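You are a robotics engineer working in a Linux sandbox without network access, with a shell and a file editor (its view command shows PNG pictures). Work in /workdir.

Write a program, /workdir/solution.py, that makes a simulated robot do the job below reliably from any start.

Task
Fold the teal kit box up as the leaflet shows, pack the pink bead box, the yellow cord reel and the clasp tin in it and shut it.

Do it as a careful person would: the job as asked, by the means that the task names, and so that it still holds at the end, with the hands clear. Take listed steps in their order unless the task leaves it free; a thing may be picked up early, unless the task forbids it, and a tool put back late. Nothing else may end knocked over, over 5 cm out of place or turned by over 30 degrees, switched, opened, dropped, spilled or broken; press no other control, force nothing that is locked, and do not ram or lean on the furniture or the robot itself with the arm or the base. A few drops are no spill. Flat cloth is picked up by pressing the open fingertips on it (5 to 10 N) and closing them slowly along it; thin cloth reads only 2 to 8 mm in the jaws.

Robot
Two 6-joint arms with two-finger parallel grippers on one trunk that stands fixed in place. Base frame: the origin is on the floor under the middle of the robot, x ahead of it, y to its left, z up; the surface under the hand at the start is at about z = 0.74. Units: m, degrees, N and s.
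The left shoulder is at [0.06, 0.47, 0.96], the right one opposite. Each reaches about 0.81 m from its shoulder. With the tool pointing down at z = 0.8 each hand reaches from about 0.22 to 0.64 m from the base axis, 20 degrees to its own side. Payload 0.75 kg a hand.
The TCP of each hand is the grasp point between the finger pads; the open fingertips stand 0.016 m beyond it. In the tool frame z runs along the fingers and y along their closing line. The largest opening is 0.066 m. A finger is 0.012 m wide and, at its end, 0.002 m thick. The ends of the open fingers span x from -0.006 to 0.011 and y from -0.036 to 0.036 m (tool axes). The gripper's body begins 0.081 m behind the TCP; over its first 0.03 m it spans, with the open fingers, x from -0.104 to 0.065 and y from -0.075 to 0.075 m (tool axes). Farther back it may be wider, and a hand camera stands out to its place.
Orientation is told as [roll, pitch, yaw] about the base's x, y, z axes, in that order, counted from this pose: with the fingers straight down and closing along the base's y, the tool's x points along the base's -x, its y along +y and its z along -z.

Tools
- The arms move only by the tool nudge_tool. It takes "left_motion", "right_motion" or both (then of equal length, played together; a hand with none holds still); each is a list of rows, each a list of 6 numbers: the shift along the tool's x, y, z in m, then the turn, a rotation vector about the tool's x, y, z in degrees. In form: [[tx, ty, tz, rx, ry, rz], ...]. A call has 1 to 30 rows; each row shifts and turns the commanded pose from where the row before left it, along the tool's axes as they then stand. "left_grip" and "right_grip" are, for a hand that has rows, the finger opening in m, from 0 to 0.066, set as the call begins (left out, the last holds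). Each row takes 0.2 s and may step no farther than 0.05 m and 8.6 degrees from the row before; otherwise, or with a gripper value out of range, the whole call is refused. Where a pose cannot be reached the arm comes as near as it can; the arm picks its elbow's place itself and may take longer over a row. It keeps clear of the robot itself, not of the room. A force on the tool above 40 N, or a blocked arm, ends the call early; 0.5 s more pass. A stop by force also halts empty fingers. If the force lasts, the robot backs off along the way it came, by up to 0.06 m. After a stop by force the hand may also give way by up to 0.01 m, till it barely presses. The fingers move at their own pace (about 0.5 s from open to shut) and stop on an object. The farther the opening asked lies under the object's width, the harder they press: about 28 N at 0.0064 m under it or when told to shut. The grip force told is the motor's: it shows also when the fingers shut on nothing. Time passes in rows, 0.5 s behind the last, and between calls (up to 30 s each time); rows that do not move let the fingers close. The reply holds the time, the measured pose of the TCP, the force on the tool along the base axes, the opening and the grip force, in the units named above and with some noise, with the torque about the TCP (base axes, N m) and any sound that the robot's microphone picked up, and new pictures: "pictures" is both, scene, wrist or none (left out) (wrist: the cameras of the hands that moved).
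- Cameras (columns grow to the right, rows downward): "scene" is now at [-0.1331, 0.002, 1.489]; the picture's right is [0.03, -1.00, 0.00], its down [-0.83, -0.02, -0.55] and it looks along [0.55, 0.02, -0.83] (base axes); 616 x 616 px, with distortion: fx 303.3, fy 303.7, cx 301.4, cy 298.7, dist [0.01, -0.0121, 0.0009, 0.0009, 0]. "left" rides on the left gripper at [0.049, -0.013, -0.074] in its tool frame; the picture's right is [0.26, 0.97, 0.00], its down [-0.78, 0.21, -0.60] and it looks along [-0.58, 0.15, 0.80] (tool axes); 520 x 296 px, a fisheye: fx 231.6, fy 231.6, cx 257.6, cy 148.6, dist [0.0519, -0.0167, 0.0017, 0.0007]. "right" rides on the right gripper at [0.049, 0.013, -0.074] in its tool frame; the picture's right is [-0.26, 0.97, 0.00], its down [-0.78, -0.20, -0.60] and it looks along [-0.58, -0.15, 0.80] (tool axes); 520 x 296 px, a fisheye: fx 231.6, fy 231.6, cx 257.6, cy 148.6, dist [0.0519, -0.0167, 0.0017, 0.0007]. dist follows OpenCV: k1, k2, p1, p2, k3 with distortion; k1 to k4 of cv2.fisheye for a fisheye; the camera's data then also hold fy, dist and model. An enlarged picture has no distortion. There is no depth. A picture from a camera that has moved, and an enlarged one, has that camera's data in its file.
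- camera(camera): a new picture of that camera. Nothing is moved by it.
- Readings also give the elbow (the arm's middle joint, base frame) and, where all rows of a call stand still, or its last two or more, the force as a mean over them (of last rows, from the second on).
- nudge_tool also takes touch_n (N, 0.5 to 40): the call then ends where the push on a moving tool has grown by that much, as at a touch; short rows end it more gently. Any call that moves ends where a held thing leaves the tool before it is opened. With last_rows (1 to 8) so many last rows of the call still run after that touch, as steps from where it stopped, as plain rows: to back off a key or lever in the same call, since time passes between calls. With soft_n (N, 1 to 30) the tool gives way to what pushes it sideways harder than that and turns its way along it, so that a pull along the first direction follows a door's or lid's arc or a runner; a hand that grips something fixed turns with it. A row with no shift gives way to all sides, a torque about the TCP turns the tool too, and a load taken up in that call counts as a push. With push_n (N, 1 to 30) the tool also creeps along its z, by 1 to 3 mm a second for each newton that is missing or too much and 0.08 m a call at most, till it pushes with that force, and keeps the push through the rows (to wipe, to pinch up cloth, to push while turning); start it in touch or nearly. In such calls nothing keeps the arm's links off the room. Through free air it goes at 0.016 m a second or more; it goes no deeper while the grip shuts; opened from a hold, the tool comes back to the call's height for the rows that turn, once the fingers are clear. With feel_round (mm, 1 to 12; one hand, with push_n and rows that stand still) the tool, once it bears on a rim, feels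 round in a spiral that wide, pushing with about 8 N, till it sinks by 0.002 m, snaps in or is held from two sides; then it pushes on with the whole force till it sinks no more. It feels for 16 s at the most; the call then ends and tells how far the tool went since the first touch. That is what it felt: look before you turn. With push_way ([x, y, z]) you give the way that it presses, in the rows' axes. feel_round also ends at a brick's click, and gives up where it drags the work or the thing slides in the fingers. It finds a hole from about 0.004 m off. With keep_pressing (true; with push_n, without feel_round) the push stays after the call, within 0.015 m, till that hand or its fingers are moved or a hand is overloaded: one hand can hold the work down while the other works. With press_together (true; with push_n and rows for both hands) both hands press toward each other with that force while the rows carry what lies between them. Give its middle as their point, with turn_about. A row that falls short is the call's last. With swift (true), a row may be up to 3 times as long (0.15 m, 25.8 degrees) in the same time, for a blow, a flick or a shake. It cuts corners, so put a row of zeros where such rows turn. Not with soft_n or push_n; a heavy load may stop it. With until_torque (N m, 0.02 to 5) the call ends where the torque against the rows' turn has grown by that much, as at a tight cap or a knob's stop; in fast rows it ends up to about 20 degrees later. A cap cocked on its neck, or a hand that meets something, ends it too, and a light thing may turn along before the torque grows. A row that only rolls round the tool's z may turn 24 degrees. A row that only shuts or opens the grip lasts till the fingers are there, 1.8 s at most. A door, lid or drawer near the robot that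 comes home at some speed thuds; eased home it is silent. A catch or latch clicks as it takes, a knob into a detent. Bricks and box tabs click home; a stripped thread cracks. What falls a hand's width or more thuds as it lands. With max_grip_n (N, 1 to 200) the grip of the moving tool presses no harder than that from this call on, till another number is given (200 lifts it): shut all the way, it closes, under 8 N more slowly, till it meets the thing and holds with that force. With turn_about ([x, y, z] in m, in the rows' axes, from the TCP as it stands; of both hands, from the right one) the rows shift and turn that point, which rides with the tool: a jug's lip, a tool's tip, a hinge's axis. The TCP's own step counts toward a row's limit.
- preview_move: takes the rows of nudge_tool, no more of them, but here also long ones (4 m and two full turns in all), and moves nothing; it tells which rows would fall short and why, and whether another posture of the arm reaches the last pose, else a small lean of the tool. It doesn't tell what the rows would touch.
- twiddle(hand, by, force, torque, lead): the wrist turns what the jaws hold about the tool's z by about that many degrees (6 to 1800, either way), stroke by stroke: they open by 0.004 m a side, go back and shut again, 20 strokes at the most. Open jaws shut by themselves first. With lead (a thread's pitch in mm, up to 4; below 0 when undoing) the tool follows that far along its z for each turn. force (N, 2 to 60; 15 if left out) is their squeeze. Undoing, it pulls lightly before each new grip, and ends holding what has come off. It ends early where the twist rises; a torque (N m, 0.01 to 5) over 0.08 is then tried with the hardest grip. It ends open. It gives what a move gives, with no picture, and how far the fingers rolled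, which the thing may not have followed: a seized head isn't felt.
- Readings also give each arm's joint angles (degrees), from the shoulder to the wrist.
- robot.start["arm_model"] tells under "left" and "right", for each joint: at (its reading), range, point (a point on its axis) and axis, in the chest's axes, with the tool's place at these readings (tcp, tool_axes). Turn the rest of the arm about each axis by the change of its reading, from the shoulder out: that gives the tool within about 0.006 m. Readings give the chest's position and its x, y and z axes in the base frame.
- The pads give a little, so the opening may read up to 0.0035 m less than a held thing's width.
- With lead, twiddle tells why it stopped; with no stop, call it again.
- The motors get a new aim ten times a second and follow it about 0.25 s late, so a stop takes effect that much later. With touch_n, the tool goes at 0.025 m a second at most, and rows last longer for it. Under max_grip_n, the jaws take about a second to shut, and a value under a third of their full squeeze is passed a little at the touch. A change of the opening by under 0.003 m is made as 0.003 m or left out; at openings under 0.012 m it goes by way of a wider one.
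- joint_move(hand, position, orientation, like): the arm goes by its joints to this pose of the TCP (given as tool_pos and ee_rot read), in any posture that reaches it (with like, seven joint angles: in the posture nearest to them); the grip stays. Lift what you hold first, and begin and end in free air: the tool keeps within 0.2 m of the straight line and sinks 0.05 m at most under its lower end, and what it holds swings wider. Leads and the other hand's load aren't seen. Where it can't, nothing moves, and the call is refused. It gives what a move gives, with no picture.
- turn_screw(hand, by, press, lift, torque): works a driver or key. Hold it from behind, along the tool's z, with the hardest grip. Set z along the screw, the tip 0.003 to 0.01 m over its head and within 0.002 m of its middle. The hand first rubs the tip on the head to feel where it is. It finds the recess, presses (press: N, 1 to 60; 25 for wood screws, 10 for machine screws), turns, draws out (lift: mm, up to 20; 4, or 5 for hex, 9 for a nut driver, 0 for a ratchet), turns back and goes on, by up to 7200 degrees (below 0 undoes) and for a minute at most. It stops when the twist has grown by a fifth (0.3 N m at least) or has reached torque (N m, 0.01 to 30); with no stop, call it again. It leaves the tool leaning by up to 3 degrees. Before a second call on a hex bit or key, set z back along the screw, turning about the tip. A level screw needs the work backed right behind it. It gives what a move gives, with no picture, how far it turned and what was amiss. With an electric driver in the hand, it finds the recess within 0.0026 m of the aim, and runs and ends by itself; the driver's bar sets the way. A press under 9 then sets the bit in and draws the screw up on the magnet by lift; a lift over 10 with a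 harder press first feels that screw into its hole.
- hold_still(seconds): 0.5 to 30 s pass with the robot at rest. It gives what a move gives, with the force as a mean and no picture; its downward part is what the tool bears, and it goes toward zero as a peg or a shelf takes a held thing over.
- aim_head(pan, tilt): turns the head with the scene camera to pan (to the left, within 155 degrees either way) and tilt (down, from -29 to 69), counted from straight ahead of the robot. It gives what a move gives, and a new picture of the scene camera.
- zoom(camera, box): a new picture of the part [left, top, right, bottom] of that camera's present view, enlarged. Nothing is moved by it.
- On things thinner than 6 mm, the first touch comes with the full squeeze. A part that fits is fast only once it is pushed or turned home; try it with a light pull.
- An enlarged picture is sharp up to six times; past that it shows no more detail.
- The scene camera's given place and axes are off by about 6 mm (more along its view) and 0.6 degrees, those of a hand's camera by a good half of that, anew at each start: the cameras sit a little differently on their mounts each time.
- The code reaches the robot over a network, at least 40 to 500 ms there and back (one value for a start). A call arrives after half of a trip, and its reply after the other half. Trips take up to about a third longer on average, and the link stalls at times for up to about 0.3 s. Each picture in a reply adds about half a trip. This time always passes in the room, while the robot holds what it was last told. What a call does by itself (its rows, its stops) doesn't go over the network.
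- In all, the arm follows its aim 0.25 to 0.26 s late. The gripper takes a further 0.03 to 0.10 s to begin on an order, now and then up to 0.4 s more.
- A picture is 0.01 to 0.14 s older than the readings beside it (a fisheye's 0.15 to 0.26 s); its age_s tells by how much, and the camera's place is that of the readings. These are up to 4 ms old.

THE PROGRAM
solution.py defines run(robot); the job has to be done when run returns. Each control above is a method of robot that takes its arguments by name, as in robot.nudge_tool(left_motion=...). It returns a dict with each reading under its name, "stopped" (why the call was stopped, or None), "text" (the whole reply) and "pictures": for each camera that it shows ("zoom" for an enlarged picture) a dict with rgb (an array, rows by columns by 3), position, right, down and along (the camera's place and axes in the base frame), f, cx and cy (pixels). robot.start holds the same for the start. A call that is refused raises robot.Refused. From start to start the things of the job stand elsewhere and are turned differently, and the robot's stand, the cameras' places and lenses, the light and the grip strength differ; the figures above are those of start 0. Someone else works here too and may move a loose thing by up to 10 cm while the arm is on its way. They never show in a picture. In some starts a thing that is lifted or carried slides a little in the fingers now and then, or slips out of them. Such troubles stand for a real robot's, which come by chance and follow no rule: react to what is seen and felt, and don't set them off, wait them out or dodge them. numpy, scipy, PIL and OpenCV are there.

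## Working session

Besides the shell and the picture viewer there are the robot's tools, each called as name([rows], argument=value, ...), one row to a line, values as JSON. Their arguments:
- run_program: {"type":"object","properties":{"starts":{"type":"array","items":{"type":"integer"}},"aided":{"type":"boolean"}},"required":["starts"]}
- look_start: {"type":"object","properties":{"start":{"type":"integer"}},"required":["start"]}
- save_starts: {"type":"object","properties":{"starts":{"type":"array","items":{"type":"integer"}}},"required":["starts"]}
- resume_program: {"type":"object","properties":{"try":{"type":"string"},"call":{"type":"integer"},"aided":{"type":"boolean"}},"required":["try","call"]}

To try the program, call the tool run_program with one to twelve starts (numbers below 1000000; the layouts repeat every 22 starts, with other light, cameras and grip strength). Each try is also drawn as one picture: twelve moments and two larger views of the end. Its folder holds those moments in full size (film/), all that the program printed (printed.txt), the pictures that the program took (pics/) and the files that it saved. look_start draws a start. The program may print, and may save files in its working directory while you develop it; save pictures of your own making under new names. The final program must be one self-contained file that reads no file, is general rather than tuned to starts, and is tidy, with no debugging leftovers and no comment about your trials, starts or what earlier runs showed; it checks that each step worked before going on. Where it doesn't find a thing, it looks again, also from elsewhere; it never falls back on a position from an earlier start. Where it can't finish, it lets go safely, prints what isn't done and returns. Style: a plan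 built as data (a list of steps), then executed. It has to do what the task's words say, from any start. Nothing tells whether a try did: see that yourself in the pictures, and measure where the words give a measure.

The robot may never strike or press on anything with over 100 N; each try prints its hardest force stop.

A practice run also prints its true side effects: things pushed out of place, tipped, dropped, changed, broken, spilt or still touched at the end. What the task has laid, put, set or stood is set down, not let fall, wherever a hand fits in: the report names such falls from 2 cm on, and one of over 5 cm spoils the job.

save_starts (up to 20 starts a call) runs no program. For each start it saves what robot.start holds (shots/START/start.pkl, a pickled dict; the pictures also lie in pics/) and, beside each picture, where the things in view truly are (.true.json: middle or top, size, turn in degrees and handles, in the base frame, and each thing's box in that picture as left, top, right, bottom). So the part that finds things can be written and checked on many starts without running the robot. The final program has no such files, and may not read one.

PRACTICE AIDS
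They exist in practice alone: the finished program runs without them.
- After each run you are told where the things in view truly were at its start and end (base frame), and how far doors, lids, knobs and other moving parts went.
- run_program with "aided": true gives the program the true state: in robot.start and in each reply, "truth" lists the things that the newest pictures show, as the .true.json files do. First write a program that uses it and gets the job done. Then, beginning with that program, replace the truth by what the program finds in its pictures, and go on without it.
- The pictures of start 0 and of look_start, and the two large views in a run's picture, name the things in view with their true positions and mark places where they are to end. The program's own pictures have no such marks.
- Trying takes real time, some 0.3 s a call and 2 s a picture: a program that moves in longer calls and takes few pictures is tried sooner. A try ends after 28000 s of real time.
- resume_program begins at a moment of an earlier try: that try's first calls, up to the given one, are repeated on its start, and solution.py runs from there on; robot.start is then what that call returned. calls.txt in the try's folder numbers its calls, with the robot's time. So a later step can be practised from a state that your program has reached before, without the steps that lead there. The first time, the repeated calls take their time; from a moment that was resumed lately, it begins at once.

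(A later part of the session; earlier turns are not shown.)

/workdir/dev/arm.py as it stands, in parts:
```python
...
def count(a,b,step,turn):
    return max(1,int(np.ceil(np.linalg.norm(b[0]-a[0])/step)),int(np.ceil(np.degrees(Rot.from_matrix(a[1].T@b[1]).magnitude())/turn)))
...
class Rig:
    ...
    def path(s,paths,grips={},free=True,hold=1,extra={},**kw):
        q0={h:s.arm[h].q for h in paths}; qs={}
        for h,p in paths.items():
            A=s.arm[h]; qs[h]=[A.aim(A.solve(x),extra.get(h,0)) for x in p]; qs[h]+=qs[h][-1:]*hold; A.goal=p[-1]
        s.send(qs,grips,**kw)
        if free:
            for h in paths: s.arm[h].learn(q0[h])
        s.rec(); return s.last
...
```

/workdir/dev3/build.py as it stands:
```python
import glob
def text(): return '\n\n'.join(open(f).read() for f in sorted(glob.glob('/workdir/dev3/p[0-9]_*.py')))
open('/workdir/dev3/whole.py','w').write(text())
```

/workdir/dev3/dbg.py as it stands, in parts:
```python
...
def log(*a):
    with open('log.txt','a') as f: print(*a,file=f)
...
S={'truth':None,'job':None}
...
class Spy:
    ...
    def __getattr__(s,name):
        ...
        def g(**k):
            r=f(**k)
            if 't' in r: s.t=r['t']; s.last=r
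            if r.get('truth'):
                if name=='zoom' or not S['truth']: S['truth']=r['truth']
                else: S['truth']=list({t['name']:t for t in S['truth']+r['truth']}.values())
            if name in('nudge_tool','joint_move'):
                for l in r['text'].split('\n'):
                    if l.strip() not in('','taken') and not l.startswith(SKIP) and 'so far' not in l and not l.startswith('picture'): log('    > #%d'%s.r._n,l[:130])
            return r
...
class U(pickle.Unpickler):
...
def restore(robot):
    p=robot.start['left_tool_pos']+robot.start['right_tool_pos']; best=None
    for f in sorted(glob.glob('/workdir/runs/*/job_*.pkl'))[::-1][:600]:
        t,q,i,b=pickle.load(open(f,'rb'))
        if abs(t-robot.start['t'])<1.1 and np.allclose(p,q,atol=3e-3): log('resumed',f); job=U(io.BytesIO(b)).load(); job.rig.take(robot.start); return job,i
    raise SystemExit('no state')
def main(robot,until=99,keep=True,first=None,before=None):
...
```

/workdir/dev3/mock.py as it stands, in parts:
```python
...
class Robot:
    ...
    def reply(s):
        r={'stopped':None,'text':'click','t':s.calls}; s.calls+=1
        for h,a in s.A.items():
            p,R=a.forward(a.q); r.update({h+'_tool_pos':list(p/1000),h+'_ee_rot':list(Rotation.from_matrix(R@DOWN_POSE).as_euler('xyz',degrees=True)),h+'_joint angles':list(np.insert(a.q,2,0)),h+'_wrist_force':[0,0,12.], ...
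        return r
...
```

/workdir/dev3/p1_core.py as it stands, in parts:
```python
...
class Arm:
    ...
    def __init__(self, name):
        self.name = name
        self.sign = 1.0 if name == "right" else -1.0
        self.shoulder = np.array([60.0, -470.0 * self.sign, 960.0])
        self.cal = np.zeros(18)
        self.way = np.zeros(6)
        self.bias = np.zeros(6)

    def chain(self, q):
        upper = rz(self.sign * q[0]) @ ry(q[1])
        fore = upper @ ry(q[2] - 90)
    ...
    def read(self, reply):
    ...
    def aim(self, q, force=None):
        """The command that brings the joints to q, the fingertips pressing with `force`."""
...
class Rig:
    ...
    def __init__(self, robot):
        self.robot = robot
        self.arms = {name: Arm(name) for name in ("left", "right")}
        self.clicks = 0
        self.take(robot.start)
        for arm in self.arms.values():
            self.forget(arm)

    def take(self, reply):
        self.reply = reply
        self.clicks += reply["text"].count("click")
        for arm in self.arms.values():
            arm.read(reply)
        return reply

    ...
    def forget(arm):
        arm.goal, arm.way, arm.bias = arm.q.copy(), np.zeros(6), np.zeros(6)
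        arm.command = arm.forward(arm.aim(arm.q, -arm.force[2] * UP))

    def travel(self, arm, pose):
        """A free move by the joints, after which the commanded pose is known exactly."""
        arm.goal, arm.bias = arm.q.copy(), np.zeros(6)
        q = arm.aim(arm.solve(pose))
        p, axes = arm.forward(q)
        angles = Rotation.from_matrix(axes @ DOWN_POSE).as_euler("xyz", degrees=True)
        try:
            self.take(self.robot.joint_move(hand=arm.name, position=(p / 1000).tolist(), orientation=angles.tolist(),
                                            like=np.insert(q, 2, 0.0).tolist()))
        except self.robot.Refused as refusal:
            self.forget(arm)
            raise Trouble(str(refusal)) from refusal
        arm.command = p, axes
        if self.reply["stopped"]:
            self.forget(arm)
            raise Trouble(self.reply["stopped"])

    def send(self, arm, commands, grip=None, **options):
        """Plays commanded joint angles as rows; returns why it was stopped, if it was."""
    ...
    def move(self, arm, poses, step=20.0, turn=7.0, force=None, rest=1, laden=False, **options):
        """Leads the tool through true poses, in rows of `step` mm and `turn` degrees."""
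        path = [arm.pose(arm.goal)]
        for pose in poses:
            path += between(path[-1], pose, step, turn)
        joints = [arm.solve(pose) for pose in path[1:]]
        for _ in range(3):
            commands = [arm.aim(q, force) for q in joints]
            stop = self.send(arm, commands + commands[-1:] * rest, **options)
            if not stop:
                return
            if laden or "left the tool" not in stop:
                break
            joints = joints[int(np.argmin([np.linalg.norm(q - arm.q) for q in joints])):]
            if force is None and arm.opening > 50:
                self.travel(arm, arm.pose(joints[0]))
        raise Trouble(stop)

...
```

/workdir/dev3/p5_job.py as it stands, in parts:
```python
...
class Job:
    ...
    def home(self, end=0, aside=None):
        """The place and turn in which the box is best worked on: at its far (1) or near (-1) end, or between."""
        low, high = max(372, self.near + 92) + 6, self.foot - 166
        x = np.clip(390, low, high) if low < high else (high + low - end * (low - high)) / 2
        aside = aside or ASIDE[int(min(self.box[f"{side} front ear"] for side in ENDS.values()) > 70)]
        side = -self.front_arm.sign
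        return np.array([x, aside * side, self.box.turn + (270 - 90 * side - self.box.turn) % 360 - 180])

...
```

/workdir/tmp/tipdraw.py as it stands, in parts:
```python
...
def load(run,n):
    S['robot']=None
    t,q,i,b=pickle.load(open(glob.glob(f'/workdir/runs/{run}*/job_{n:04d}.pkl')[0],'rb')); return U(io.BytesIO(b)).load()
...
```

run_program(starts=[0,4,19,5,9,17], aided=true)

```text
start 0: the program ran to its end; ended at 1583 s after 1066 calls; force stops 0; side effects: none; picture: runs/077_start0/film.png
truly, at the start (base frame, m): teal kit box middle [0.422, 0.07, 0.741], turned 150.0 degrees; pink bead box middle [0.323, 0.322, 0.75], turned -119.0 degrees; teal kit box inside top [0.421, 0.068, 0.743], turned 150.0 degrees; yellow cord reel middle [0.531, 0.311, 0.75], turned -78.0 degrees; clasp tin middle [0.506, -0.431, 0.749], turned 104.0 degrees; teal kit box right front ear middle [0.38, 0.224, 0.741], turned to -0.0 degrees (shut 90.0, open 0.0); teal kit box right lid wing middle [0.221, -0.074, 0.741], turned to 0.0 degrees (shut 90.0, open 0.0); teal kit box lid middle [0.312, -0.122, 0.741], turned to -0.0 degrees (shut 90.0, open 0.0); teal kit box right back ear middle [0.268, 0.029, 0.741], turned to 0.0 degrees (shut 90.0, open 0.0); teal kit box back wall middle [0.366, -0.028, 0.741], turned to -0.0 degrees (shut 90.0, open 0.0); teal kit box right side middle [0.324, 0.126, 0.741], turned to 0.0 degrees (shut 90.0, open 0.0); teal kit box front wall middle [0.479, 0.168, 0.741], turned to -0.0 degrees (shut 90.0, open 0.0); teal kit box lid flap middle [0.26, -0.212, 0.741], turned to 0.0 degrees (shut 90.0, open 0.0); teal kit box wall top middle [0.494, 0.194, 0.741], turned to -0.0 degrees (shut 90.0, open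 0.0); teal kit box inner wall middle [0.508, 0.219, 0.741], turned to -0.0 degrees (shut 90.0, open 0.0); teal kit box left lid wing middle [0.399, -0.176, 0.741], turned to 0.0 degrees (shut 90.0, open 0.0)
truly, at the end (base frame, m): teal kit box middle [0.388, 0.068, 0.741], turned -180.0 degrees; teal kit box inside top [0.388, 0.066, 0.743], turned -180.0 degrees; teal kit box wall top middle [0.388, 0.151, 0.794], turned to 93.7 degrees (shut 90.0, open 0.0); teal kit box right front ear middle [0.331, 0.151, 0.768], turned to 89.6 degrees (shut 90.0, open 0.0); teal kit box front wall middle [0.388, 0.155, 0.768], turned to 89.5 degrees (shut 90.0, open 0.0); teal kit box inner wall middle [0.388, 0.148, 0.768], turned to 85.5 degrees (shut 90.0, open 0.0); teal kit box lid flap middle [0.388, 0.143, 0.766], turned to 85.3 degrees (shut 90.0, open 0.0); wooden rod middle [0.475, 0.83, 0.825], turned -90.0 degrees; resin bangle middle [0.53, -0.83, 0.889], turned 0.0 degrees
truly, parts that move: teal kit box right front ear turns from 90 (shut) to 0 (open) degrees: -0 at the start, -11.4 to 165.6 on the way, 89.6 at the end; teal kit box right lid wing turns from 90 (shut) to 0 (open) degrees: 0 at the start, 0 to 159.9 on the way, 88.8 at the end; teal kit box lid turns from 90 (shut) to 0 (open) degrees: -0 at the start, -1.5 to 94.6 on the way, 94.5 at the end; teal kit box right back ear turns from 90 (shut) to 0 (open) degrees: 0 at the start, -11.6 to 167.3 on the way, 89.5 at the end; teal kit box back wall turns from 90 (shut) to 0 (open) degrees: -0 at the start, -0.6 to 90.5 on the way, 87.7 at the end; teal kit box right side turns from 90 (shut) to 0 (open) degrees: 0 at the start, 0 to 142.2 on the way, 90.1 at the end; teal kit box front wall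 turns from 90 (shut) to 0 (open) degrees: -0 at the start, -1.8 to 91.1 on the way, 89.5 at the end; teal kit box lid flap turns from 90 (shut) to 0 (open) degrees: 0 at the start, 0 to 134.9 on the way, 85.3 at the end

start 4: the program ran to its end; ended at 1613 s after 1128 calls; force stops 0; side effects: none; picture: runs/077_start4/film.png
truly, at the start (base frame, m): teal kit box middle [0.429, 0.093, 0.741], turned 157.0 degrees; pink bead box middle [0.539, 0.351, 0.75], turned 62.0 degrees; teal kit box inside top [0.428, 0.091, 0.743], turned 157.0 degrees; yellow cord reel middle [0.405, 0.453, 0.75], turned 139.0 degrees; clasp tin middle [0.463, -0.356, 0.749], turned -74.0 degrees; teal kit box back wall middle [0.384, -0.011, 0.741], turned to -0.0 degrees (shut 90.0, open 0.0); teal kit box lid middle [0.341, -0.11, 0.741], turned to 0.0 degrees (shut 90.0, open 0.0); teal kit box right back ear middle [0.28, 0.034, 0.741], turned to 0.0 degrees (shut 90.0, open 0.0); teal kit box right lid wing middle [0.245, -0.073, 0.741], turned to 0.0 degrees (shut 90.0, open 0.0); teal kit box left back ear middle [0.488, -0.055, 0.741], turned to 0.0 degrees (shut 90.0, open 0.0); teal kit box left lid wing middle [0.434, -0.154, 0.741], turned to 0.0 degrees (shut 90.0, open 0.0); teal kit box right side middle [0.325, 0.138, 0.741], turned to 0.0 degrees (shut 90.0, open 0.0); teal kit box inner wall middle [0.497, 0.251, 0.741], turned to -0.0 degrees (shut 90.0, open 0.0); teal kit box wall top middle [0.486, 0.224, 0.741], turned to -0.0 degrees (shut 90.0, open 0.0); teal kit box lid flap middle [0.3, -0.205, 0.741], turned to 0.0 degrees (shut 90.0, open 0.0); teal kit box right front ear middle [0.37, 0.241, 0.741], turned to -0.0 degrees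 (shut 90.0, open 0.0)
truly, at the end (base frame, m): teal kit box middle [0.389, 0.061, 0.741], turned -180.0 degrees; pink bead box middle [0.362, 0.088, 0.753], turned -46.0 degrees; teal kit box inside top [0.389, 0.06, 0.743], turned -180.0 degrees; yellow cord reel middle [0.422, 0.037, 0.753], turned 85.0 degrees; clasp tin middle [0.466, -0.443, 0.749], turned -73.0 degrees; teal kit box lid flap middle [0.39, -0.211, 0.869], turned to 67.4 degrees (shut 90.0, open 0.0); resin bangle middle [0.53, -0.68, 0.889], turned 0.0 degrees; teal kit box right lid wing middle [0.307, -0.136, 0.827], turned to 86.6 degrees (shut 90.0, open 0.0); teal kit box wall top middle [0.389, 0.145, 0.795], turned to 82.4 degrees (shut 90.0, open 0.0); teal kit box lid middle [0.39, -0.143, 0.808], turned to -0.8 degrees (shut 90.0, open 0.0); teal kit box right front ear middle [0.332, 0.145, 0.768], turned to 89.6 degrees (shut 90.0, open 0.0); teal kit box front wall middle [0.389, 0.148, 0.768], turned to 89.5 degrees (shut 90.0, open 0.0); teal kit box inner wall middle [0.389, 0.141, 0.769], turned to 96.7 degrees (shut 90.0, open 0.0); teal kit box left lid wing middle [0.473, -0.135, 0.827], turned to 87.4 degrees (shut 90.0, open 0.0); resin bangle middle [0.53, -0.82, 0.889], turned 0.0 degrees
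truly, parts that move: teal kit box back wall turns from 90 (shut) to 0 (open) degrees: -0 at the start, -0.7 to 89.8 on the way, 29.9 at the end; teal kit box lid turns from 90 (shut) to 0 (open) degrees: 0 at the start, -1.4 to 10.2 on the way, -0.8 at the end; teal kit box right back ear turns from 90 (shut) to 0 (open) degrees: 0 at the start, -6.8 to 167 on the way, 85.9 at the end; teal kit box right lid wing turns from 90 (shut) to 0 (open) degrees: 0 at the start, 0 to 157.4 on the way, 86.6 at the end; teal kit box left back ear turns from 90 (shut) to 0 (open) degrees: 0 at the start, -32.5 to 166.5 on the way, 85.5 at the end; teal kit box left lid wing turns from 90 (shut) to 0 (open) degrees: 0 at the start, 0 to 158 on the way, 87.4 at the end; teal kit box right side turns from 90 (shut) to 0 (open) degrees: 0 at the start, 0 to 138.5 on the way, 89.9 at the end; teal kit box inner wall turns from 90 (shut) to 0 (open) degrees: -0 at the start, -0.4 to 110.5 on the way, 96.7 at the end

start 19: the program ran to its end; ended at 386 s after 294 calls; force stops 0; side effects: none; picture: runs/077_start19/film.png
truly, at the start (base frame, m): teal kit box middle [0.316, 0.027, 0.741], turned 148.0 degrees; pink bead box middle [0.469, 0.272, 0.75], turned 26.0 degrees; teal kit box inside top [0.315, 0.025, 0.743], turned 148.0 degrees; yellow cord reel middle [0.544, 0.19, 0.75], turned 179.0 degrees; clasp tin middle [0.366, -0.345, 0.749], turned -89.0 degrees; teal kit box right front ear middle [0.279, 0.182, 0.741], turned to -0.0 degrees (shut 90.0, open 0.0); teal kit box front wall middle [0.375, 0.123, 0.741], turned to -0.0 degrees (shut 90.0, open 0.0); teal kit box wall top middle [0.391, 0.149, 0.741], turned to -0.0 degrees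 (shut 90.0, open 0.0); teal kit box inner wall middle [0.406, 0.174, 0.741], turned to -0.0 degrees (shut 90.0, open 0.0); teal kit box left back ear middle [0.353, -0.128, 0.741], turned to 0.0 degrees (shut 90.0, open 0.0); teal kit box right side middle [0.22, 0.086, 0.741], turned to 0.0 degrees (shut 90.0, open 0.0); teal kit box back wall middle [0.257, -0.07, 0.741], turned to -0.0 degrees (shut 90.0, open 0.0); teal kit box left lid wing middle [0.286, -0.218, 0.741], turned to 0.0 degrees (shut 90.0, open 0.0); teal kit box lid middle [0.2, -0.162, 0.741], turned to -0.0 degrees (shut 90.0, open 0.0); teal kit box left side middle [0.412, -0.032, 0.741], turned to -0.0 degrees (shut 90.0, open 0.0); teal kit box left front ear middle [0.471, 0.064, 0.741], turned to -0.0 degrees (shut 90.0, open 0.0)
truly, at the end (base frame, m): teal kit box middle [0.374, 0.088, 0.742], turned -180.0 degrees; pink bead box middle [0.499, 0.375, 0.75], turned 22.0 degrees; teal kit box inside top [0.374, 0.087, 0.743], turned -180.0 degrees; yellow cord reel middle [0.595, 0.278, 0.75], turned 179.0 degrees; clasp tin middle [0.41, -0.458, 0.749], turned -88.0 degrees; teal kit box inner wall middle [0.373, 0.26, 0.748], turned to 12.6 degrees (shut 90.0, open 0.0); teal kit box lid flap middle [0.374, -0.236, 0.742], turned to 0.1 degrees (shut 90.0, open 0.0); teal kit box wall top middle [0.373, 0.231, 0.742], turned to 1.6 degrees (shut 90.0, open 0.0); teal kit box front wall middle [0.373, 0.202, 0.742], turned to 0.1 degrees (shut 90.0, open 0.0); teal kit box right front ear middle [0.26, 0.201, 0.742], turned to 0.1 degrees (shut 90.0, open 0.0); teal kit box left front ear middle [0.47, 0.201, 0.766], turned to -0.2 degrees (shut 90.0, open 0.0); resin bangle middle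 [0.43, -0.83, 0.889], turned 0.0 degrees; wooden rod middle [0.375, 0.83, 0.825], turned -90.0 degrees; teal kit box right lid wing middle [0.272, -0.137, 0.742], turned to 0.2 degrees (shut 90.0, open 0.0); teal kit box lid middle [0.374, -0.133, 0.741], turned to 0.0 degrees (shut 90.0, open 0.0); wooden rod middle [0.375, 0.875, 0.825], turned -90.0 degrees
truly, parts that move: teal kit box right front ear turns from 90 (shut) to 0 (open) degrees: -0 at the start, -0 to 0.1 on the way, 0.1 at the end; teal kit box front wall turns from 90 (shut) to 0 (open) degrees: -0 at the start, -0.2 to 0.1 on the way, 0.1 at the end; teal kit box wall top turns from 90 (shut) to 0 (open) degrees: -0 at the start, -0.2 to 12.6 on the way, 1.6 at the end; teal kit box inner wall turns from 90 (shut) to 0 (open) degrees: -0 at the start, -0 to 36.4 on the way, 12.6 at the end; teal kit box left back ear turns from 90 (shut) to 0 (open) degrees: 0 at the start, 0 to 0.3 on the way, -0 at the end; teal kit box right side turns from 90 (shut) to 0 (open) degrees: 0 at the start, 0 to 0.2 on the way, 0.2 at the end; teal kit box back wall turns from 90 (shut) to 0 (open) degrees: -0 at the start, -0 to 0.1 on the way, -0 at the end; teal kit box left lid wing turns from 90 (shut) to 0 (open) degrees: 0 at the start, 0 to 0.2 on the way, 0.2 at the end

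start 5: the program ran to its end; ended at 1097 s after 666 calls; force stops 0; side effects: none; picture: runs/077_start5/film.png
truly, at the start (base frame, m): teal kit box middle [0.446, -0.091, 0.741], turned -174.0 degrees; pink bead box middle [0.437, 0.188, 0.75], turned 10.0 degrees; teal kit box inside top [0.447, -0.093, 0.743], turned -174.0 degrees; yellow cord reel middle [0.56, 0.31, 0.75], turned -118.0 degrees; clasp tin middle [0.508, -0.548, 0.749], turned 82.0 degrees; teal kit box right front ear middle [0.323, 0.01, 0.741], turned to -0.0 degrees (shut 90.0, open 0.0); teal kit box inner wall middle [0.429, 0.081, 0.741], turned to -0.0 degrees (shut 90.0, open 0.0); teal kit box wall top middle [0.432, 0.052, 0.741], turned to -0.0 degrees (shut 90.0, open 0.0); teal kit box front wall middle [0.435, 0.022, 0.741], turned to -0.0 degrees (shut 90.0, open 0.0); teal kit box right back ear middle [0.345, -0.214, 0.741], turned to 0.0 degrees (shut 90.0, open 0.0); teal kit box back wall middle [0.458, -0.204, 0.741], turned to -0.0 degrees (shut 90.0, open 0.0); teal kit box right side middle [0.334, -0.102, 0.741], turned to 0.0 degrees (shut 90.0, open 0.0); teal kit box right lid wing middle [0.367, -0.325, 0.741], turned to 0.0 degrees (shut 90.0, open 0.0); teal kit box lid middle [0.469, -0.311, 0.741], turned to 0.0 degrees (shut 90.0, open 0.0); teal kit box left front ear middle [0.547, 0.032, 0.741], turned to -0.0 degrees (shut 90.0, open 0.0); teal kit box left back ear middle [0.57, -0.192, 0.741], turned to 0.0 degrees (shut 90.0, open 0.0)
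truly, at the end (base frame, m): teal kit box middle [0.397, 0.035, 0.741], turned -179.0 degrees; pink bead box middle [0.516, 0.374, 0.75], turned 6.0 degrees; teal kit box inside top [0.397, 0.033, 0.743], turned -179.0 degrees; yellow cord reel middle [0.63, 0.421, 0.75], turned -118.0 degrees; clasp tin middle [0.508, -0.548, 0.749], turned 82.0 degrees; teal kit box lid flap middle [0.403, -0.289, 0.742], turned to 0.4 degrees (shut 90.0, open 0.0); teal kit box inner wall middle [0.394, 0.206, 0.751], turned to 15.5 degrees (shut 90.0, open 0.0); teal kit box right lid wing middle [0.298, -0.191, 0.742], turned to 0.5 degrees (shut 90.0, open 0.0); teal kit box lid middle [0.401, -0.186, 0.741], turned to 0.0 degrees (shut 90.0, open 0.0); teal kit box wall top middle [0.394, 0.178, 0.742], turned to 3.2 degrees (shut 90.0, open 0.0); wooden rod middle [0.525, 0.78, 0.825], turned -90.0 degrees; teal kit box right front ear middle [0.287, 0.146, 0.757], turned to -1.2 degrees (shut 90.0, open 0.0); teal kit box front wall middle [0.395, 0.148, 0.742], turned to 0.3 degrees (shut 90.0, open 0.0); teal kit box left lid wing middle [0.503, -0.188, 0.742], turned to 0.7 degrees (shut 90.0, open 0.0); teal kit box left front ear middle [0.455, 0.121, 0.771], turned to 86.8 degrees (shut 90.0, open 0.0); wooden rod middle [0.525, 0.825, 0.825], turned -90.0 degrees
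truly, parts that move: teal kit box right front ear turns from 90 (shut) to 0 (open) degrees: -0 at the start, -3.9 to 1.5 on the way, -1.2 at the end; teal kit box inner wall turns from 90 (shut) to 0 (open) degrees: -0 at the start, -0 to 39.4 on the way, 15.5 at the end; teal kit box wall top turns from 90 (shut) to 0 (open) degrees: -0 at the start, -0 to 16.2 on the way, 3.2 at the end; teal kit box front wall turns from 90 (shut) to 0 (open) degrees: -0 at the start, -0.2 to 0.5 on the way, 0.3 at the end; teal kit box right back ear turns from 90 (shut) to 0 (open) degrees: 0 at the start, -3.9 to 0.2 on the way, -0.7 at the end; teal kit box back wall turns from 90 (shut) to 0 (open) degrees: -0 at the start, -0.6 to 0.2 on the way, -0 at the end; teal kit box right side turns from 90 (shut) to 0 (open) degrees: 0 at the start, 0 to 138.5 on the way, 37.8 at the end; teal kit box right lid wing turns from 90 (shut) to 0 (open) degrees: 0 at the start, 0 to 0.8 on the way, 0.5 at the end

start 9: the program ran to its end; ended at 1569 s after 1054 calls; force stops 1, the hardest at 47 N; side effects: none; picture: runs/077_start9/film.png
truly, at the start (base frame, m): teal kit box middle [0.358, 0.136, 0.741], turned 160.0 degrees; pink bead box middle [0.442, 0.38, 0.75], turned -107.0 degrees; teal kit box inside top [0.357, 0.134, 0.743], turned 160.0 degrees; yellow cord reel middle [0.628, 0.377, 0.75], turned 67.0 degrees; clasp tin middle [0.415, -0.223, 0.749], turned -19.0 degrees; teal kit box back wall middle [0.318, 0.029, 0.741], turned to -0.0 degrees (shut 90.0, open 0.0); teal kit box lid middle [0.28, -0.072, 0.741], turned to 0.0 degrees (shut 90.0, open 0.0); teal kit box right back ear middle [0.212, 0.07, 0.741], turned to 0.0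 degrees (shut 90.0, open 0.0); teal kit box right lid wing middle [0.183, -0.039, 0.741], turned to 0.0 degrees (shut 90.0, open 0.0); teal kit box left back ear middle [0.424, -0.009, 0.741], turned to 0.0 degrees (shut 90.0, open 0.0); teal kit box left lid wing middle [0.375, -0.111, 0.741], turned to 0.0 degrees (shut 90.0, open 0.0); teal kit box lid flap middle [0.244, -0.169, 0.741], turned to 0.0 degrees (shut 90.0, open 0.0); teal kit box right side middle [0.252, 0.175, 0.741], turned to -0.0 degrees (shut 90.0, open 0.0); teal kit box left side middle [0.464, 0.096, 0.741], turned to -0.0 degrees (shut 90.0, open 0.0); teal kit box inner wall middle [0.418, 0.297, 0.741], turned to -0.0 degrees (shut 90.0, open 0.0); teal kit box wall top middle [0.408, 0.27, 0.741], turned to -0.0 degrees (shut 90.0, open 0.0)
truly, at the end (base frame, m): teal kit box middle [0.387, 0.071, 0.741], turned -180.0 degrees; teal kit box inside top [0.387, 0.069, 0.743], turned -180.0 degrees; resin bangle middle [0.48, -0.68, 0.889], turned 0.0 degrees; teal kit box wall top middle [0.387, 0.154, 0.795], turned to 89.5 degrees (shut 90.0, open 0.0); teal kit box right front ear middle [0.33, 0.154, 0.768], turned to 89.6 degrees (shut 90.0, open 0.0); teal kit box front wall middle [0.387, 0.158, 0.768], turned to 89.5 degrees (shut 90.0, open 0.0); resin bangle middle [0.48, -0.82, 0.889], turned 0.0 degrees; teal kit box inner wall middle [0.387, 0.151, 0.768], turned to 89.7 degrees (shut 90.0, open 0.0); teal kit box lid flap middle [0.387, 0.146, 0.766], turned to 85.2 degrees (shut 90.0, open 0.0)
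truly, parts that move: teal kit box back wall turns from 90 (shut) to 0 (open) degrees: -0 at the start, -0.6 to 90.5 on the way, 87.7 at the end; teal kit box lid turns from 90 (shut) to 0 (open) degrees: 0 at the start, -1.4 to 94.6 on the way, 94.6 at the end; teal kit box right back ear turns from 90 (shut) to 0 (open) degrees: 0 at the start, -7.7 to 166.4 on the way, 89.5 at the end; teal kit box right lid wing turns from 90 (shut) to 0 (open) degrees: 0 at the start, 0 to 157.9 on the way, 88.5 at the end; teal kit box left back ear turns from 90 (shut) to 0 (open) degrees: 0 at the start, -43.8 to 164.1 on the way, 89.5 at the end; teal kit box left lid wing turns from 90 (shut) to 0 (open) degrees: 0 at the start, 0 to 159.8 on the way, 88.3 at the end; teal kit box lid flap turns from 90 (shut) to 0 (open) degrees: 0 at the start, 0 to 131.8 on the way, 85.2 at the end; teal kit box right side turns from 90 (shut) to 0 (open) degrees: -0 at the start, -0 to 139 on the way, 89.7 at the end

start 17: the program ran to its end; ended at 1302 s after 879 calls; force stops 0; side effects: none; picture: runs/077_start17/film.png
truly, at the start (base frame, m): teal kit box middle [0.412, -0.098, 0.741], turned 175.0 degrees; pink bead box middle [0.556, 0.135, 0.75], turned 0.0 degrees; teal kit box inside top [0.412, -0.1, 0.743], turned 175.0 degrees; yellow cord reel middle [0.486, 0.297, 0.75], turned 177.0 degrees; clasp tin middle [0.529, -0.469, 0.749], turned -178.0 degrees; teal kit box right front ear middle [0.309, 0.024, 0.741], turned to -0.0 degrees (shut 90.0, open 0.0); teal kit box back wall middle [0.403, -0.211, 0.741], turned to -0.0 degrees (shut 90.0, open 0.0); teal kit box right back ear middle [0.29, -0.201, 0.741], turned to 0.0 degrees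 (shut 90.0, open 0.0); teal kit box lid middle [0.394, -0.318, 0.741], turned to 0.0 degrees (shut 90.0, open 0.0); teal kit box right lid wing middle [0.291, -0.313, 0.741], turned to 0.0 degrees (shut 90.0, open 0.0); teal kit box inner wall middle [0.426, 0.074, 0.741], turned to -0.0 degrees (shut 90.0, open 0.0); teal kit box right side middle [0.299, -0.089, 0.741], turned to -0.0 degrees (shut 90.0, open 0.0); teal kit box wall top middle [0.424, 0.045, 0.741], turned to -0.0 degrees (shut 90.0, open 0.0); teal kit box front wall middle [0.421, 0.015, 0.741], turned to -0.0 degrees (shut 90.0, open 0.0); teal kit box left back ear middle [0.515, -0.219, 0.741], turned to 0.0 degrees (shut 90.0, open 0.0); teal kit box left lid wing middle [0.496, -0.33, 0.741], turned to 0.0 degrees (shut 90.0, open 0.0)
truly, at the end (base frame, m): teal kit box middle [0.384, 0.07, 0.741], turned 180.0 degrees; teal kit box inside top [0.384, 0.068, 0.743], turned 180.0 degrees; teal kit box wall top middle [0.385, 0.153, 0.795], turned to 89.4 degrees (shut 90.0, open 0.0); wooden rod middle [0.475, 0.78, 0.825], turned -90.0 degrees; teal kit box right front ear middle [0.327, 0.153, 0.768], turned to 89.6 degrees (shut 90.0, open 0.0); teal kit box front wall middle [0.385, 0.157, 0.768], turned to 89.5 degrees (shut 90.0, open 0.0); teal kit box inner wall middle [0.385, 0.149, 0.768], turned to 89.8 degrees (shut 90.0, open 0.0); teal kit box lid flap middle [0.384, 0.145, 0.766], turned to 85.2 degrees (shut 90.0, open 0.0); wooden rod middle [0.475, 0.825, 0.825], turned -90.0 degrees
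truly, parts that move: teal kit box right front ear turns from 90 (shut) to 0 (open) degrees: -0 at the start, -13.4 to 166.7 on the way, 89.6 at the end; teal kit box back wall turns from 90 (shut) to 0 (open) degrees: -0 at the start, -0.7 to 90.5 on the way, 87.7 at the end; teal kit box right back ear turns from 90 (shut) to 0 (open) degrees: 0 at the start, -13.6 to 165.8 on the way, 89.5 at the end; teal kit box lid turns from 90 (shut) to 0 (open) degrees: 0 at the start, -1.5 to 94.6 on the way, 94.6 at the end; teal kit box right lid wing turns from 90 (shut) to 0 (open) degrees: 0 at the start, 0 to 160.4 on the way, 88.1 at the end; teal kit box inner wall turns from 90 (shut) to 0 (open) degrees: -0 at the start, -0 to 106.3 on the way, 89.8 at the end; teal kit box right side turns from 90 (shut) to 0 (open) degrees: -0 at the start, -0 to 143.1 on the way, 90 at the end; teal kit box wall top turns from 90 (shut) to 0 (open) degrees: -0 at the start, -0 to 97.5 on the way, 89.4 at the end
```

```bash
cd /workdir; dev/s 077
```

```text
077_start0 #956 t=1422 real=758 |0: e2,-0 [42 55 59 85]  |1: wl wl |2: F F -0 12 |3: F 0 8 25 38 LEFT LEFT 61 |4: F 0 9 25 38 67 79 |5: 87 ffe-18(-13) fbe-18(-13) |6: LEFT 83 86 ns81(66) -1 ns78(62) -1 !! a front ear does not stay in!! F F 78 86 |7: F 85 88 77 nbe92(88) |8: |9: 46 17 clk |10: fw5(0) fw5(1) 0 fw15(10) 32 55 75 87 90 |11: F 0 9 30 54 71 84 89 |12: F 1 9 30 74 |13: fw95(90) 10 |14: wl |15: wl |16: wr |17: F E-0,-7,0 fw96(90) wt83(94) iw96(85) 95 mf0.030 !! the lid does not stay shut!! F F E-1,8,0 fw96(90) wt83(94) iw96(86) lid75(94) !! the lid does not stay shut!! F F E-0,7,0 fw96(90) wt83(94) iw96(86) lid74(94) !! the lid does not stay shut!! F F E-0,7,0 fw96(90) wt83(94) iw96(86) lid74(94) !! the lid does not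 stay shut!! GAVE UP
077_start17 #769 t=1140 real=624 |0: e9,-4 [48 58 63 87 ]  |1: wl wl |2: F iw4(-0) 13 |3: F 0 7 23 36 68 |4: 0 9 25 38 68 80 |5: 86 ffe-18(-10) fbe-18(-13) |6: 86 85 80 86 |7: F 85 85 80 86 |8: |9: 46 16 LEFT LEFT clk |10: 0 fw13(9) 30 56 70 87 |11: F 1 11 32 67 87 |12: 1 10 30 67 |13: fw94(90) 10 |14: wl |15: wl |16: wr |17: F fw94(90) wt83(89) iw96(90) lid77(95) !! the lid does not stay shut!! F F fw94(90) wt83(89) iw96(90) lid77(95) !! the lid does not stay shut!! F F fw94(90) wt83(89) iw96(90) lid77(95) !! the lid does not stay shut!! F F fw94(90) wt83(89) iw96(90) lid77(95) !! the lid does not stay shut!! GAVE UP
077_start19 #232 t=313 real=171 |0: e2,0 [29 46 52 79]  |1: wl wl wr |2: F F 0 13 |3: 0 8 24 38 68 |4: F 0 <#255 left hand out of reach, approached as far as the arm can: row 4 (> !! the arm fell short of a pose!! F 0 <#267 left hand out of reach, approached as far as the arm can: row 4 (> !! the arm fell short of a pose!! F 0 <#279 left hand out of reach, approached as far as the arm can: row 4 (> !! the arm fell short of a pose!! F 0 <#291 left hand out of reach, approached as far as the arm can: row 4 (> !! the arm fell short of a pose!! GAVE UP
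077_start4 #1030 t=1480 real=779 |0: e-0,3 [34 53 61 81]  |1: wr |2: F F iw6(-0) iw6(-0) iw6(0) iw5(-0) iw6(0) iw5(-0) iw5(-0) iw5(-0) iw5(0) iw7(1) wt-1(6) iw17(8) |3: wt-1(6) iw17(8) 0 wt-1(6) iw17(8) 3 LEFT wt-1(6) iw17(8) 8 wt-1(6) iw17(8) 23 wt-1(6) iw17(8) 37 wt-1(6) iw17(8) 67 |4: wt-1(6) iw16(8) 0 wt-1(6) iw16(8) 8 wt-1(6) iw16(8) 24 wt-1(6) iw16(8) 36 wt-1(6) iw16(8) 66 wt-1(6) iw16(8) 73 F wt-1(6) iw16(8) 73 wt-1(6) iw16(8) 78 |5: F wt-2(6) 85 ffe-18(-8) fbe-18(-8) wt-2(6) 88 ffe-18(-12) fbe-18(-13) |6: wt-2(6) iw16(8) 87 86 wt-2(6) iw16(8) 77 88 |7: F wt-2(6) iw16(8) 86 86 wt-2(6) iw15(8) 78 86 |8: |9: 45 wt8(13) iw15(10) LEFT LEFT clk |10: fw5(0) 1 24 43 68 82 88 |11: F 1 11 32 63 76 87 |12: F 1 10 30 68 |13: fw95(90) 10 |14: wl |15: wl |16: wr !! the clasp tin is nowhere to be seen!! F !! the clasp tin is nowhere to be seen!! F !! the clasp tin is nowhere to be seen!! F !! the clasp tin is nowhere to be seen!! GAVE UP
077_start5 #543 t=872 real=421 |0: e-0,2 [46 61 66 84]  |1: wl wl |2: F F 0 iw8(3) 15 |3: 0 8 24 38 LEFT 62 |4: F 0 9 26 39 68 LEFT 78 |5: F 86 ffe-18(-11) fbe-18(-11) |6: LEFT 83 88 69 -1 ns90(65) -1 !! a front ear does not stay in!! F F ns91(38) nfe88(-2) |7: F 84 89 ns91(38) nfe89(-1) |8: |9: 0 wt8(3) iw11(15) ns84(38) nfe89(-1) nbe90(-1) !! the front wall did not come up!! F 0 wt8(3) iw10(15) ns90(38) nfe89(-1) nbe90(-1) !! the front wall did not come up!! F F 0 wt8(3) iw11(16) ns84(39) nfe89(-1) nbe90(-1) !! the front wall did not come up!! F F 0 wt8(3) iw11(16) ns90(38) nfe89(-1) nbe90(-1) !! the front wall did not come up!! GAVE UP
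077_start9 #944 t=1402 real=738 |0: e8,-4 [46 58 65 83]  |1: wl wr |2: F iw4(-0) <#131 stopped in row 1 (left hand): the force on the tool passed its li> !! stopped in row 1 (left hand): the force on the tool passed its limit !! F |3: iw17(13) 0 iw17(13) 8 iw17(13) 24 iw17(13) 36 iw17(13) 66 |4: F iw17(13) 0 7 23 35 64 73 78 |5: F 86 ffe-18(-10) fbe-18(-11) 90 |6: LEFT 86 86 ns76(64) -1 ns76(63) -1 !! a front ear does not stay in!! F F 76 87 |7: F 85 86 76 88 |8: |9: 45 iw12(16) LEFT clk |10: fw5(0) 20 40 75 87 89 |11: F 0 10 30 53 68 85 89 |12: F 1 9 30 68 |13: fw95(90) 11 |14: wl |15: wl |16: wr |17: F fw96(90) wt83(90) iw96(90) lid75(94) !! the lid does not stay shut!! F F E0,7,0 fw96(90) wt83(90) iw96(90) lid74(94) !! the lid does not stay shut!! F F fw96(90) wt83(90) iw96(90) lid74(95) !! the lid does not stay shut!! F F fw96(90) wt83(90) iw96(90) lid74(95) !! the lid does not stay shut!! GAVE UP
```

```bash
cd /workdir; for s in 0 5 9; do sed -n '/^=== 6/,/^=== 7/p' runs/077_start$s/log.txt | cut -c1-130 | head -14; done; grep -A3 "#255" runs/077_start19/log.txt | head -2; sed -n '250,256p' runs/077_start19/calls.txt
```

```text
=== 6 fold the front ears in #359 t=506 real=265
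   look 96 #360 [391.2  87.2   2.7] err [ 1.2 -0.1 -0.6] ffe=-14(-13)
   look 97 #361 [391.3  87.2   2.7] err [ 1.3 -0.1 -0.6] nfe=-1(-1)
   look 86 #366 [392.   88.5   2.7] err [ 1.6 -0.1 -0.3]
    > #373 stopped in row 3 (left hand): the held thing left the tool; the commanded pose is now the measured one
   look 85/74 #381 [389.7  88.9   3.8] err [ 1.7 -0.3 -0.1] fs=84(83) ffe=86(86)
   look 56/51 #397 [404.4  78.1  -0.8] err [ 1.6 -0.7 -0.2] ns=81(66) nfe=-2(-1)
   look 51/47 #413 [420.6  65.8  -6.7] err [ 1.6 -0.2 -0.1] ns=78(62) nfe=-4(-1)
## trouble (fold the front ears in): a front ear does not stay in
   find #421 [420.6  65.7  -6.7] err [ 1.6 -0.3 -0. ]
   look 71 #422 [420.4  65.7  -6.6] err [ 1.4 -0.3 -0. ] ffe=86(86)
   look 71 #423 [420.4  65.7  -6.7] err [ 1.4 -0.2 -0. ] nfe=-3(-1)
   find #438 [395.7  88.5  -2.1] err [ 1.5 -0.3 -0.1] ns=78(62)
   look 59 #443 [396.   89.6  -2.1] err [ 0.8 -0.2 -0.1] ns=78(62)
=== 6 fold the front ears in #386 t=619 real=293
   look 98 #387 [398.   91.2   1.1] err [-0.7  1.5 -0.1] ffe=-11(-11)
   look 97 #388 [398.   91.1   1.1] err [-0.7  1.4 -0.1] nfe=-1(-1)
   look 86 #393 [399.7  93.6   1.2] err [-0.7  1.2  0.2]
    > #400 stopped in row 3 (left hand): the held thing left the tool; the commanded pose is now the measured one
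   look 85/75 #408 [397.   94.1   2.4] err [-1.2  1.3  0.4] fs=84(83) ffe=88(88)
   look 75/71 #423 [415.2  74.8   1.1] err [-1.2  1.4  0.1] ns=69(69) nfe=-1(-1)
   look 57/57 #440 [424.6  61.3  -0.8] err [-1.8  1.7  0.2] ns=90(65) nfe=-2(-1)
## trouble (fold the front ears in): a front ear does not stay in
   find #448 [424.8  61.1  -0.8] err [-1.1  1.4  0.5]
   look 77 #449 [424.9  61.3  -0.9] err [-1.1  1.5  0.5] ffe=87(87)
   look 77 #450 [425.1  61.3  -0.9] err [-0.9  1.6  0.4] nfe=-3(-1)
   find #466 [405.1  85.3  -0.9] err [-1.2  1.7  0.1] ns=90(66)
   look 66 #473 [405.5  86.   -0.9] err [-1.1  1.4  0.1] ns=90(66)
=== 6 fold the front ears in #373 t=526 real=270
   look 99 #374 [380.4  90.7   2.4] err [ 7.4 -3.1 -0.3] ffe=-21(-20)
   look 99 #375 [380.5  90.7   2.4] err [ 7.5 -3.1 -0.3] nfe=-0(-0)
   look 88 #380 [381.3  92.5   2.5] err [ 7.3 -3.3 -0.2]
    > #388 stopped in row 3 (left hand): the held thing left the tool; the commanded pose is now the measured one
   look 88/79 #396 [377.6  93.3   4.2] err [ 7.2 -3.3 -0.1] fs=86(86) ffe=86(86)
   look 53/50 #412 [393.6  83.6  -0.2] err [ 7.2 -3.6 -0.3] ns=76(64) nfe=-3(-1)
   look 56/50 #427 [408.8  72.4  -4.5] err [ 7.2 -3.4 -0.3] ns=76(63) nfe=-3(-1)
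## trouble (fold the front ears in): a front ear does not stay in
   find #435 [408.8  72.3  -4.4] err [ 6.8 -3.5 -0.4]
   look 76 #436 [408.7  72.4  -4.4] err [ 6.7 -3.4 -0.4] ffe=86(86)
   look 76 #437 [408.6  72.4  -4.4] err [ 6.6 -3.4 -0.4] nfe=-2(-1)
   find #454 [392.8  88.7  -1.4] err [ 7.  -3.4 -0.1] ns=76(63)
   look 62 #461 [393.7  90.2  -1.5] err [ 6.9 -3.6 -0.2] ns=76(63)
    > #255 left hand out of reach, approached as far as the arm can: row 4 (row 4: the arm would meet the robot's body; short by 0.005 m and 
## trouble (fold the near side up): the arm fell short of a pose
250 339.4 s joint_move
251 340.4 s joint_move
252 340.5 s zoom
253 340.6 s camera
254 342.2 s nudge_tool
255 343.6 s nudge_tool
256 345.1 s nudge_tool
```

```bash
cd /workdir; python3 - <<'E'
p='dev3/p1_core.py'; s=open(p).read()
s=s.replace('''        self.bias = np.zeros(6)

    def chain''','''        self.bias = np.zeros(6)
        self.pressing = None

    def chain''')
s=s.replace('''        self.clicks = 0
''','''        self.clicks = self.squeezes = 0
''')
s=s.replace('''        self.clicks += reply["text"].count("click")
''','''        self.clicks += reply["text"].count("click")
        self.squeezes += "would meet the robot's body" in reply["text"]
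''')
s=s.replace('''        arm.goal, arm.bias = arm.q.copy(), np.zeros(6)
        q = arm.aim''','''        arm.goal, arm.bias, arm.pressing = arm.q.copy(), np.zeros(6), None
        q = arm.aim''')
s=s.replace('''        for _ in range(3):
            commands = [arm.aim(q, force) for q in joints]
            stop = self.send(arm, commands + commands[-1:] * rest, **options)
            if not stop:
                return
            if laden or "left the tool" not in stop:
                break
''','''        arm.pressing = None if force is None else (joints[-1], force)
        for _ in range(3):
            commands = [arm.aim(q, force) for q in joints]
            stop = self.send(arm, commands + commands[-1:] * rest, **options)
            if not stop:
                return
            if laden or "left the tool" not in stop:
                break
            for other in self.arms.values():
                if other is not arm and other.pressing:
                    self.forget(other)
                    self.send(other, [other.aim(*other.pressing)] * 2)
''')
open(p,'w').write(s)
p='dev3/p5_job.py'; s=open(p).read()
s=s.replace("low, high = max(372, self.near + 92) + 6, self.foot - 166","low, high = max(384 + 7 * min(self.rig.squeezes, 3), self.near + 98), self.foot - 166")
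open(p,'w').write(s)
p='dev3/dbg.py'; s=open(p).read()
s=s.replace("job=U(io.BytesIO(b)).load(); job.rig.take","job=U(io.BytesIO(b)).load(); job.rig.__dict__.setdefault('squeezes',0); [a.__dict__.setdefault('pressing',None) for a in job.arms]; job.rig.take")
s=s.replace("            if name in('nudge_tool','joint_move'):\n","            if S.get('forces') and name=='nudge_tool': log('  #%d'%s.r._n,*[f\"{h[0]} {1000*np.array(r[h+'_tool_pos'])} F{np.round(r[h+'_wrist_force'])}\" for h in('left','right')])\n            if name in('nudge_tool','joint_move'):\n")
open(p,'w').write(s)
E
python3 dev3/build.py; cat > solution.py <<'E'
import sys; sys.path.insert(0,'/workdir/dev3')
import dbg
def run(robot):
    dbg.S['forces']=True; dbg.W.ATTEMPTS=1
    dbg.main(robot,until=7)
E
sed -n '357,359p' runs/077_start0/calls.txt
```

```text
357 504.7 s zoom
358 506.1 s hold_still
359 506.2 s zoom
```

resume_program(try="077_start0", call=358, aided=true)

```text
start 0: the program ran to its end; ended at 572 s after 44 calls; force stops 0; side effects: none; picture: runs/078_start0/film.png
truly, at the start (base frame, m): teal kit box middle [0.422, 0.07, 0.741], turned 150.0 degrees; pink bead box middle [0.323, 0.322, 0.75], turned -119.0 degrees; teal kit box inside top [0.421, 0.068, 0.743], turned 150.0 degrees; yellow cord reel middle [0.531, 0.311, 0.75], turned -78.0 degrees; clasp tin middle [0.506, -0.431, 0.749], turned 104.0 degrees; teal kit box right front ear middle [0.38, 0.224, 0.741], turned to -0.0 degrees (shut 90.0, open 0.0); teal kit box right lid wing middle [0.221, -0.074, 0.741], turned to 0.0 degrees (shut 90.0, open 0.0); teal kit box lid middle [0.312, -0.122, 0.741], turned to -0.0 degrees (shut 90.0, open 0.0); teal kit box right back ear middle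 [0.268, 0.029, 0.741], turned to 0.0 degrees (shut 90.0, open 0.0); teal kit box back wall middle [0.366, -0.028, 0.741], turned to -0.0 degrees (shut 90.0, open 0.0); teal kit box right side middle [0.324, 0.126, 0.741], turned to 0.0 degrees (shut 90.0, open 0.0); teal kit box front wall middle [0.479, 0.168, 0.741], turned to -0.0 degrees (shut 90.0, open 0.0); teal kit box lid flap middle [0.26, -0.212, 0.741], turned to 0.0 degrees (shut 90.0, open 0.0); teal kit box wall top middle [0.494, 0.194, 0.741], turned to -0.0 degrees (shut 90.0, open 0.0); teal kit box inner wall middle [0.508, 0.219, 0.741], turned to -0.0 degrees (shut 90.0, open 0.0); teal kit box left lid wing middle [0.399, -0.176, 0.741], turned to 0.0 degrees (shut 90.0, open 0.0)
truly, at the end (base frame, m): teal kit box middle [0.389, 0.087, 0.741], turned -177.0 degrees; pink bead box middle [0.336, 0.456, 0.75], turned -119.0 degrees; teal kit box inside top [0.389, 0.085, 0.743], turned -177.0 degrees; yellow cord reel middle [0.497, 0.378, 0.75], turned -77.0 degrees; clasp tin middle [0.506, -0.431, 0.749], turned 104.0 degrees; teal kit box inner wall middle [0.379, 0.259, 0.747], turned to 11.1 degrees (shut 90.0, open 0.0); teal kit box lid flap middle [0.407, -0.237, 0.742], turned to 0.2 degrees (shut 90.0, open 0.0); teal kit box wall top middle [0.381, 0.23, 0.742], turned to -0.7 degrees (shut 90.0, open 0.0); teal kit box right front ear middle [0.321, 0.169, 0.773], turned to 86.0 degrees (shut 90.0, open 0.0); teal kit box front wall middle [0.383, 0.2, 0.742], turned to 0.3 degrees (shut 90.0, open 0.0); teal kit box left front ear middle [0.443, 0.175, 0.769], turned to 87.8 degrees (shut 90.0, open 0.0); teal kit box right lid wing middle [0.299, -0.143, 0.742], turned to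 0.4 degrees (shut 90.0, open 0.0); resin bangle middle [0.53, -0.83, 0.889], turned 0.0 degrees; wooden rod middle [0.475, 0.83, 0.825], turned -90.0 degrees; teal kit box lid middle [0.401, -0.134, 0.741], turned to -0.0 degrees (shut 90.0, open 0.0)
truly, parts that move: teal kit box right front ear turns from 90 (shut) to 0 (open) degrees: -0 at the start, -11.4 to 165.3 on the way, 86 at the end; teal kit box right lid wing turns from 90 (shut) to 0 (open) degrees: 0 at the start, 0 to 0.5 on the way, 0.4 at the end; teal kit box lid turns from 90 (shut) to 0 (open) degrees: -0 at the start, -0.1 to 0.1 on the way, -0 at the end; teal kit box right back ear turns from 90 (shut) to 0 (open) degrees: 0 at the start, -11.6 to 1.1 on the way, -0.6 at the end; teal kit box back wall turns from 90 (shut) to 0 (open) degrees: -0 at the start, -0 to 1.1 on the way, -0 at the end; teal kit box right side turns from 90 (shut) to 0 (open) degrees: 0 at the start, 0 to 142.2 on the way, 78.4 at the end; teal kit box front wall turns from 90 (shut) to 0 (open) degrees: -0 at the start, -1.8 to 0.5 on the way, 0.3 at the end; teal kit box lid flap turns from 90 (shut) to 0 (open) degrees: 0 at the start, 0 to 0.4 on the way, 0.2 at the end
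```

```bash
cd /workdir; dev/l 078 | cut -c1-130 | sed -n '8,50p'
```

```text
   look 86 #9 [392.8  88.8   2.7] err [ 1.8 -0.4  0.1]
  #11 l [481.4 228.8 763.6] F[-3.  1.  1.] r [389.4 -19.1 756.3] F[ 3.  5. 18.]
  #12 l [422.  192.3 762.5] F[-3.  3.  0.] r [389.4 -19.2 756.3] F[ 4.  5. 18.]
  #13 l [446.9 195.  786.8] F[ 4. -0. -2.] r [389.4 -19.2 756.3] F[ 4.  4. 18.]
  #14 l [463.7 173.7 786.4] F[-4.  2.  1.] r [389.3 -19.3 756.3] F[ 3.  5. 18.]
  #15 l [456.3 168.3 786.7] F[ 4. -1. -2.] r [389.3 -19.3 756.3] F[ 4.  4. 18.]
  #16 l [460.7 161.5 786.5] F[-0.  0.  0.] r [389.5 -19.4 756.3] F[-1. -3.  6.]
    > #16 stopped in row 3 (left hand): the held thing left the tool; the commanded pose is now the measured one
  #17 l [460.7 161.7 786.4] F[-0. -0. -1.] r [389.4 -19.3 756.3] F[-0. -0. 13.]
  #18 l [461.  159.  785.2] F[-3.  2.  2.] r [389.4 -19.3 756.2] F[ 1.  2. 15.]
  #19 l [467.1 153.2 784.2] F[-3.  2.  2.] r [389.4 -19.3 756.1] F[ 0.  1. 16.]
  #20 l [460.2 160.2 784. ] F[ 3. -3. -3.] r [389.4 -19.2 756.2] F[ 0. -1. 16.]
  #21 l [453.8 172.4 784.9] F[ 4. -2. -2.] r [389.4 -19.2 756.1] F[ 0.  0. 16.]
  #22 l [445.7 190.3 785.2] F[ 3. -2. -1.] r [389.4 -19.2 756.1] F[ 0.  0. 16.]
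  #23 l [451.9 195.8 845.6] F[-1. -0. -3.] r [389.4 -19.3 756.1] F[-1.  0. 18.]
   look 85/75 #25 [391.8  88.5   3.1] err [ 1.6 -0.3 -0.2] fs=88(87) ffe=87(88)
  #26 l [452.7 196.4 869.8] F[-1. -0. -2.] r [389.4 -19.3 756.1] F[ 0.  0. 17.]
  #28 l [284.6 225.  763.5] F[-2.  0.  2.] r [389.4 -19.3 756.1] F[ 1.  0. 16.]
  #29 l [341.1 186.1 762.5] F[-2.  3.  1.] r [389.4 -19.3 756.1] F[-0.  1. 17.]
  #30 l [312.  189.3 784.6] F[-1.  1. -3.] r [389.4 -19.3 756.1] F[ 0.  0. 17.]
  #31 l [297.3 165.8 786.2] F[-3.  3.  2.] r [389.4 -19.3 756.1] F[-1.  0. 16.]
  #32 l [306.9 161.1 785.2] F[-3.  2.  1.] r [389.4 -19.3 756.1] F[-0.  0. 16.]
  #33 l [302.9 148.6 786.1] F[-2.  1.  2.] r [389.4 -19.3 756.1] F[ 0.  0. 16.]
  #34 l [297.3 143.4 785.5] F[-2.  2.  2.] r [389.4 -19.3 756.1] F[ 0.  0. 17.]
  #35 l [302.8 151.7 786.3] F[ 1. -2. -3.] r [389.4 -19.3 756.1] F[-1.  0. 17.]
  #36 l [308.6 164.1 785.6] F[ 1. -2. -2.] r [389.4 -19.3 756.1] F[ 0.  0. 16.]
  #37 l [314.3 182.6 785.4] F[ 3. -3. -2.] r [389.4 -19.3 756.1] F[-0. -1. 16.]
  #38 l [306.6 187.7 847.3] F[-0.  0. -2.] r [389.4 -19.3 756.1] F[-1. -0. 16.]
   look 76/65 #40 [391.7  88.4   3.1] err [ 1.5 -0.4 -0.3] ns=79(78) nfe=85(86)
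  #41 l [307.4 186.7 872.1] F[-0.  0. -3.] r [389.4 -19.3 756.1] F[-0. -0. 15.]
  #43 l [ 328.4  471.  1000.2] F[-0. -1. -2.] r [391.7 -19.2 878.8] F[-0. -0. -2.]
## done: fold the front ears in
=== end #45 t=572 real=43
```

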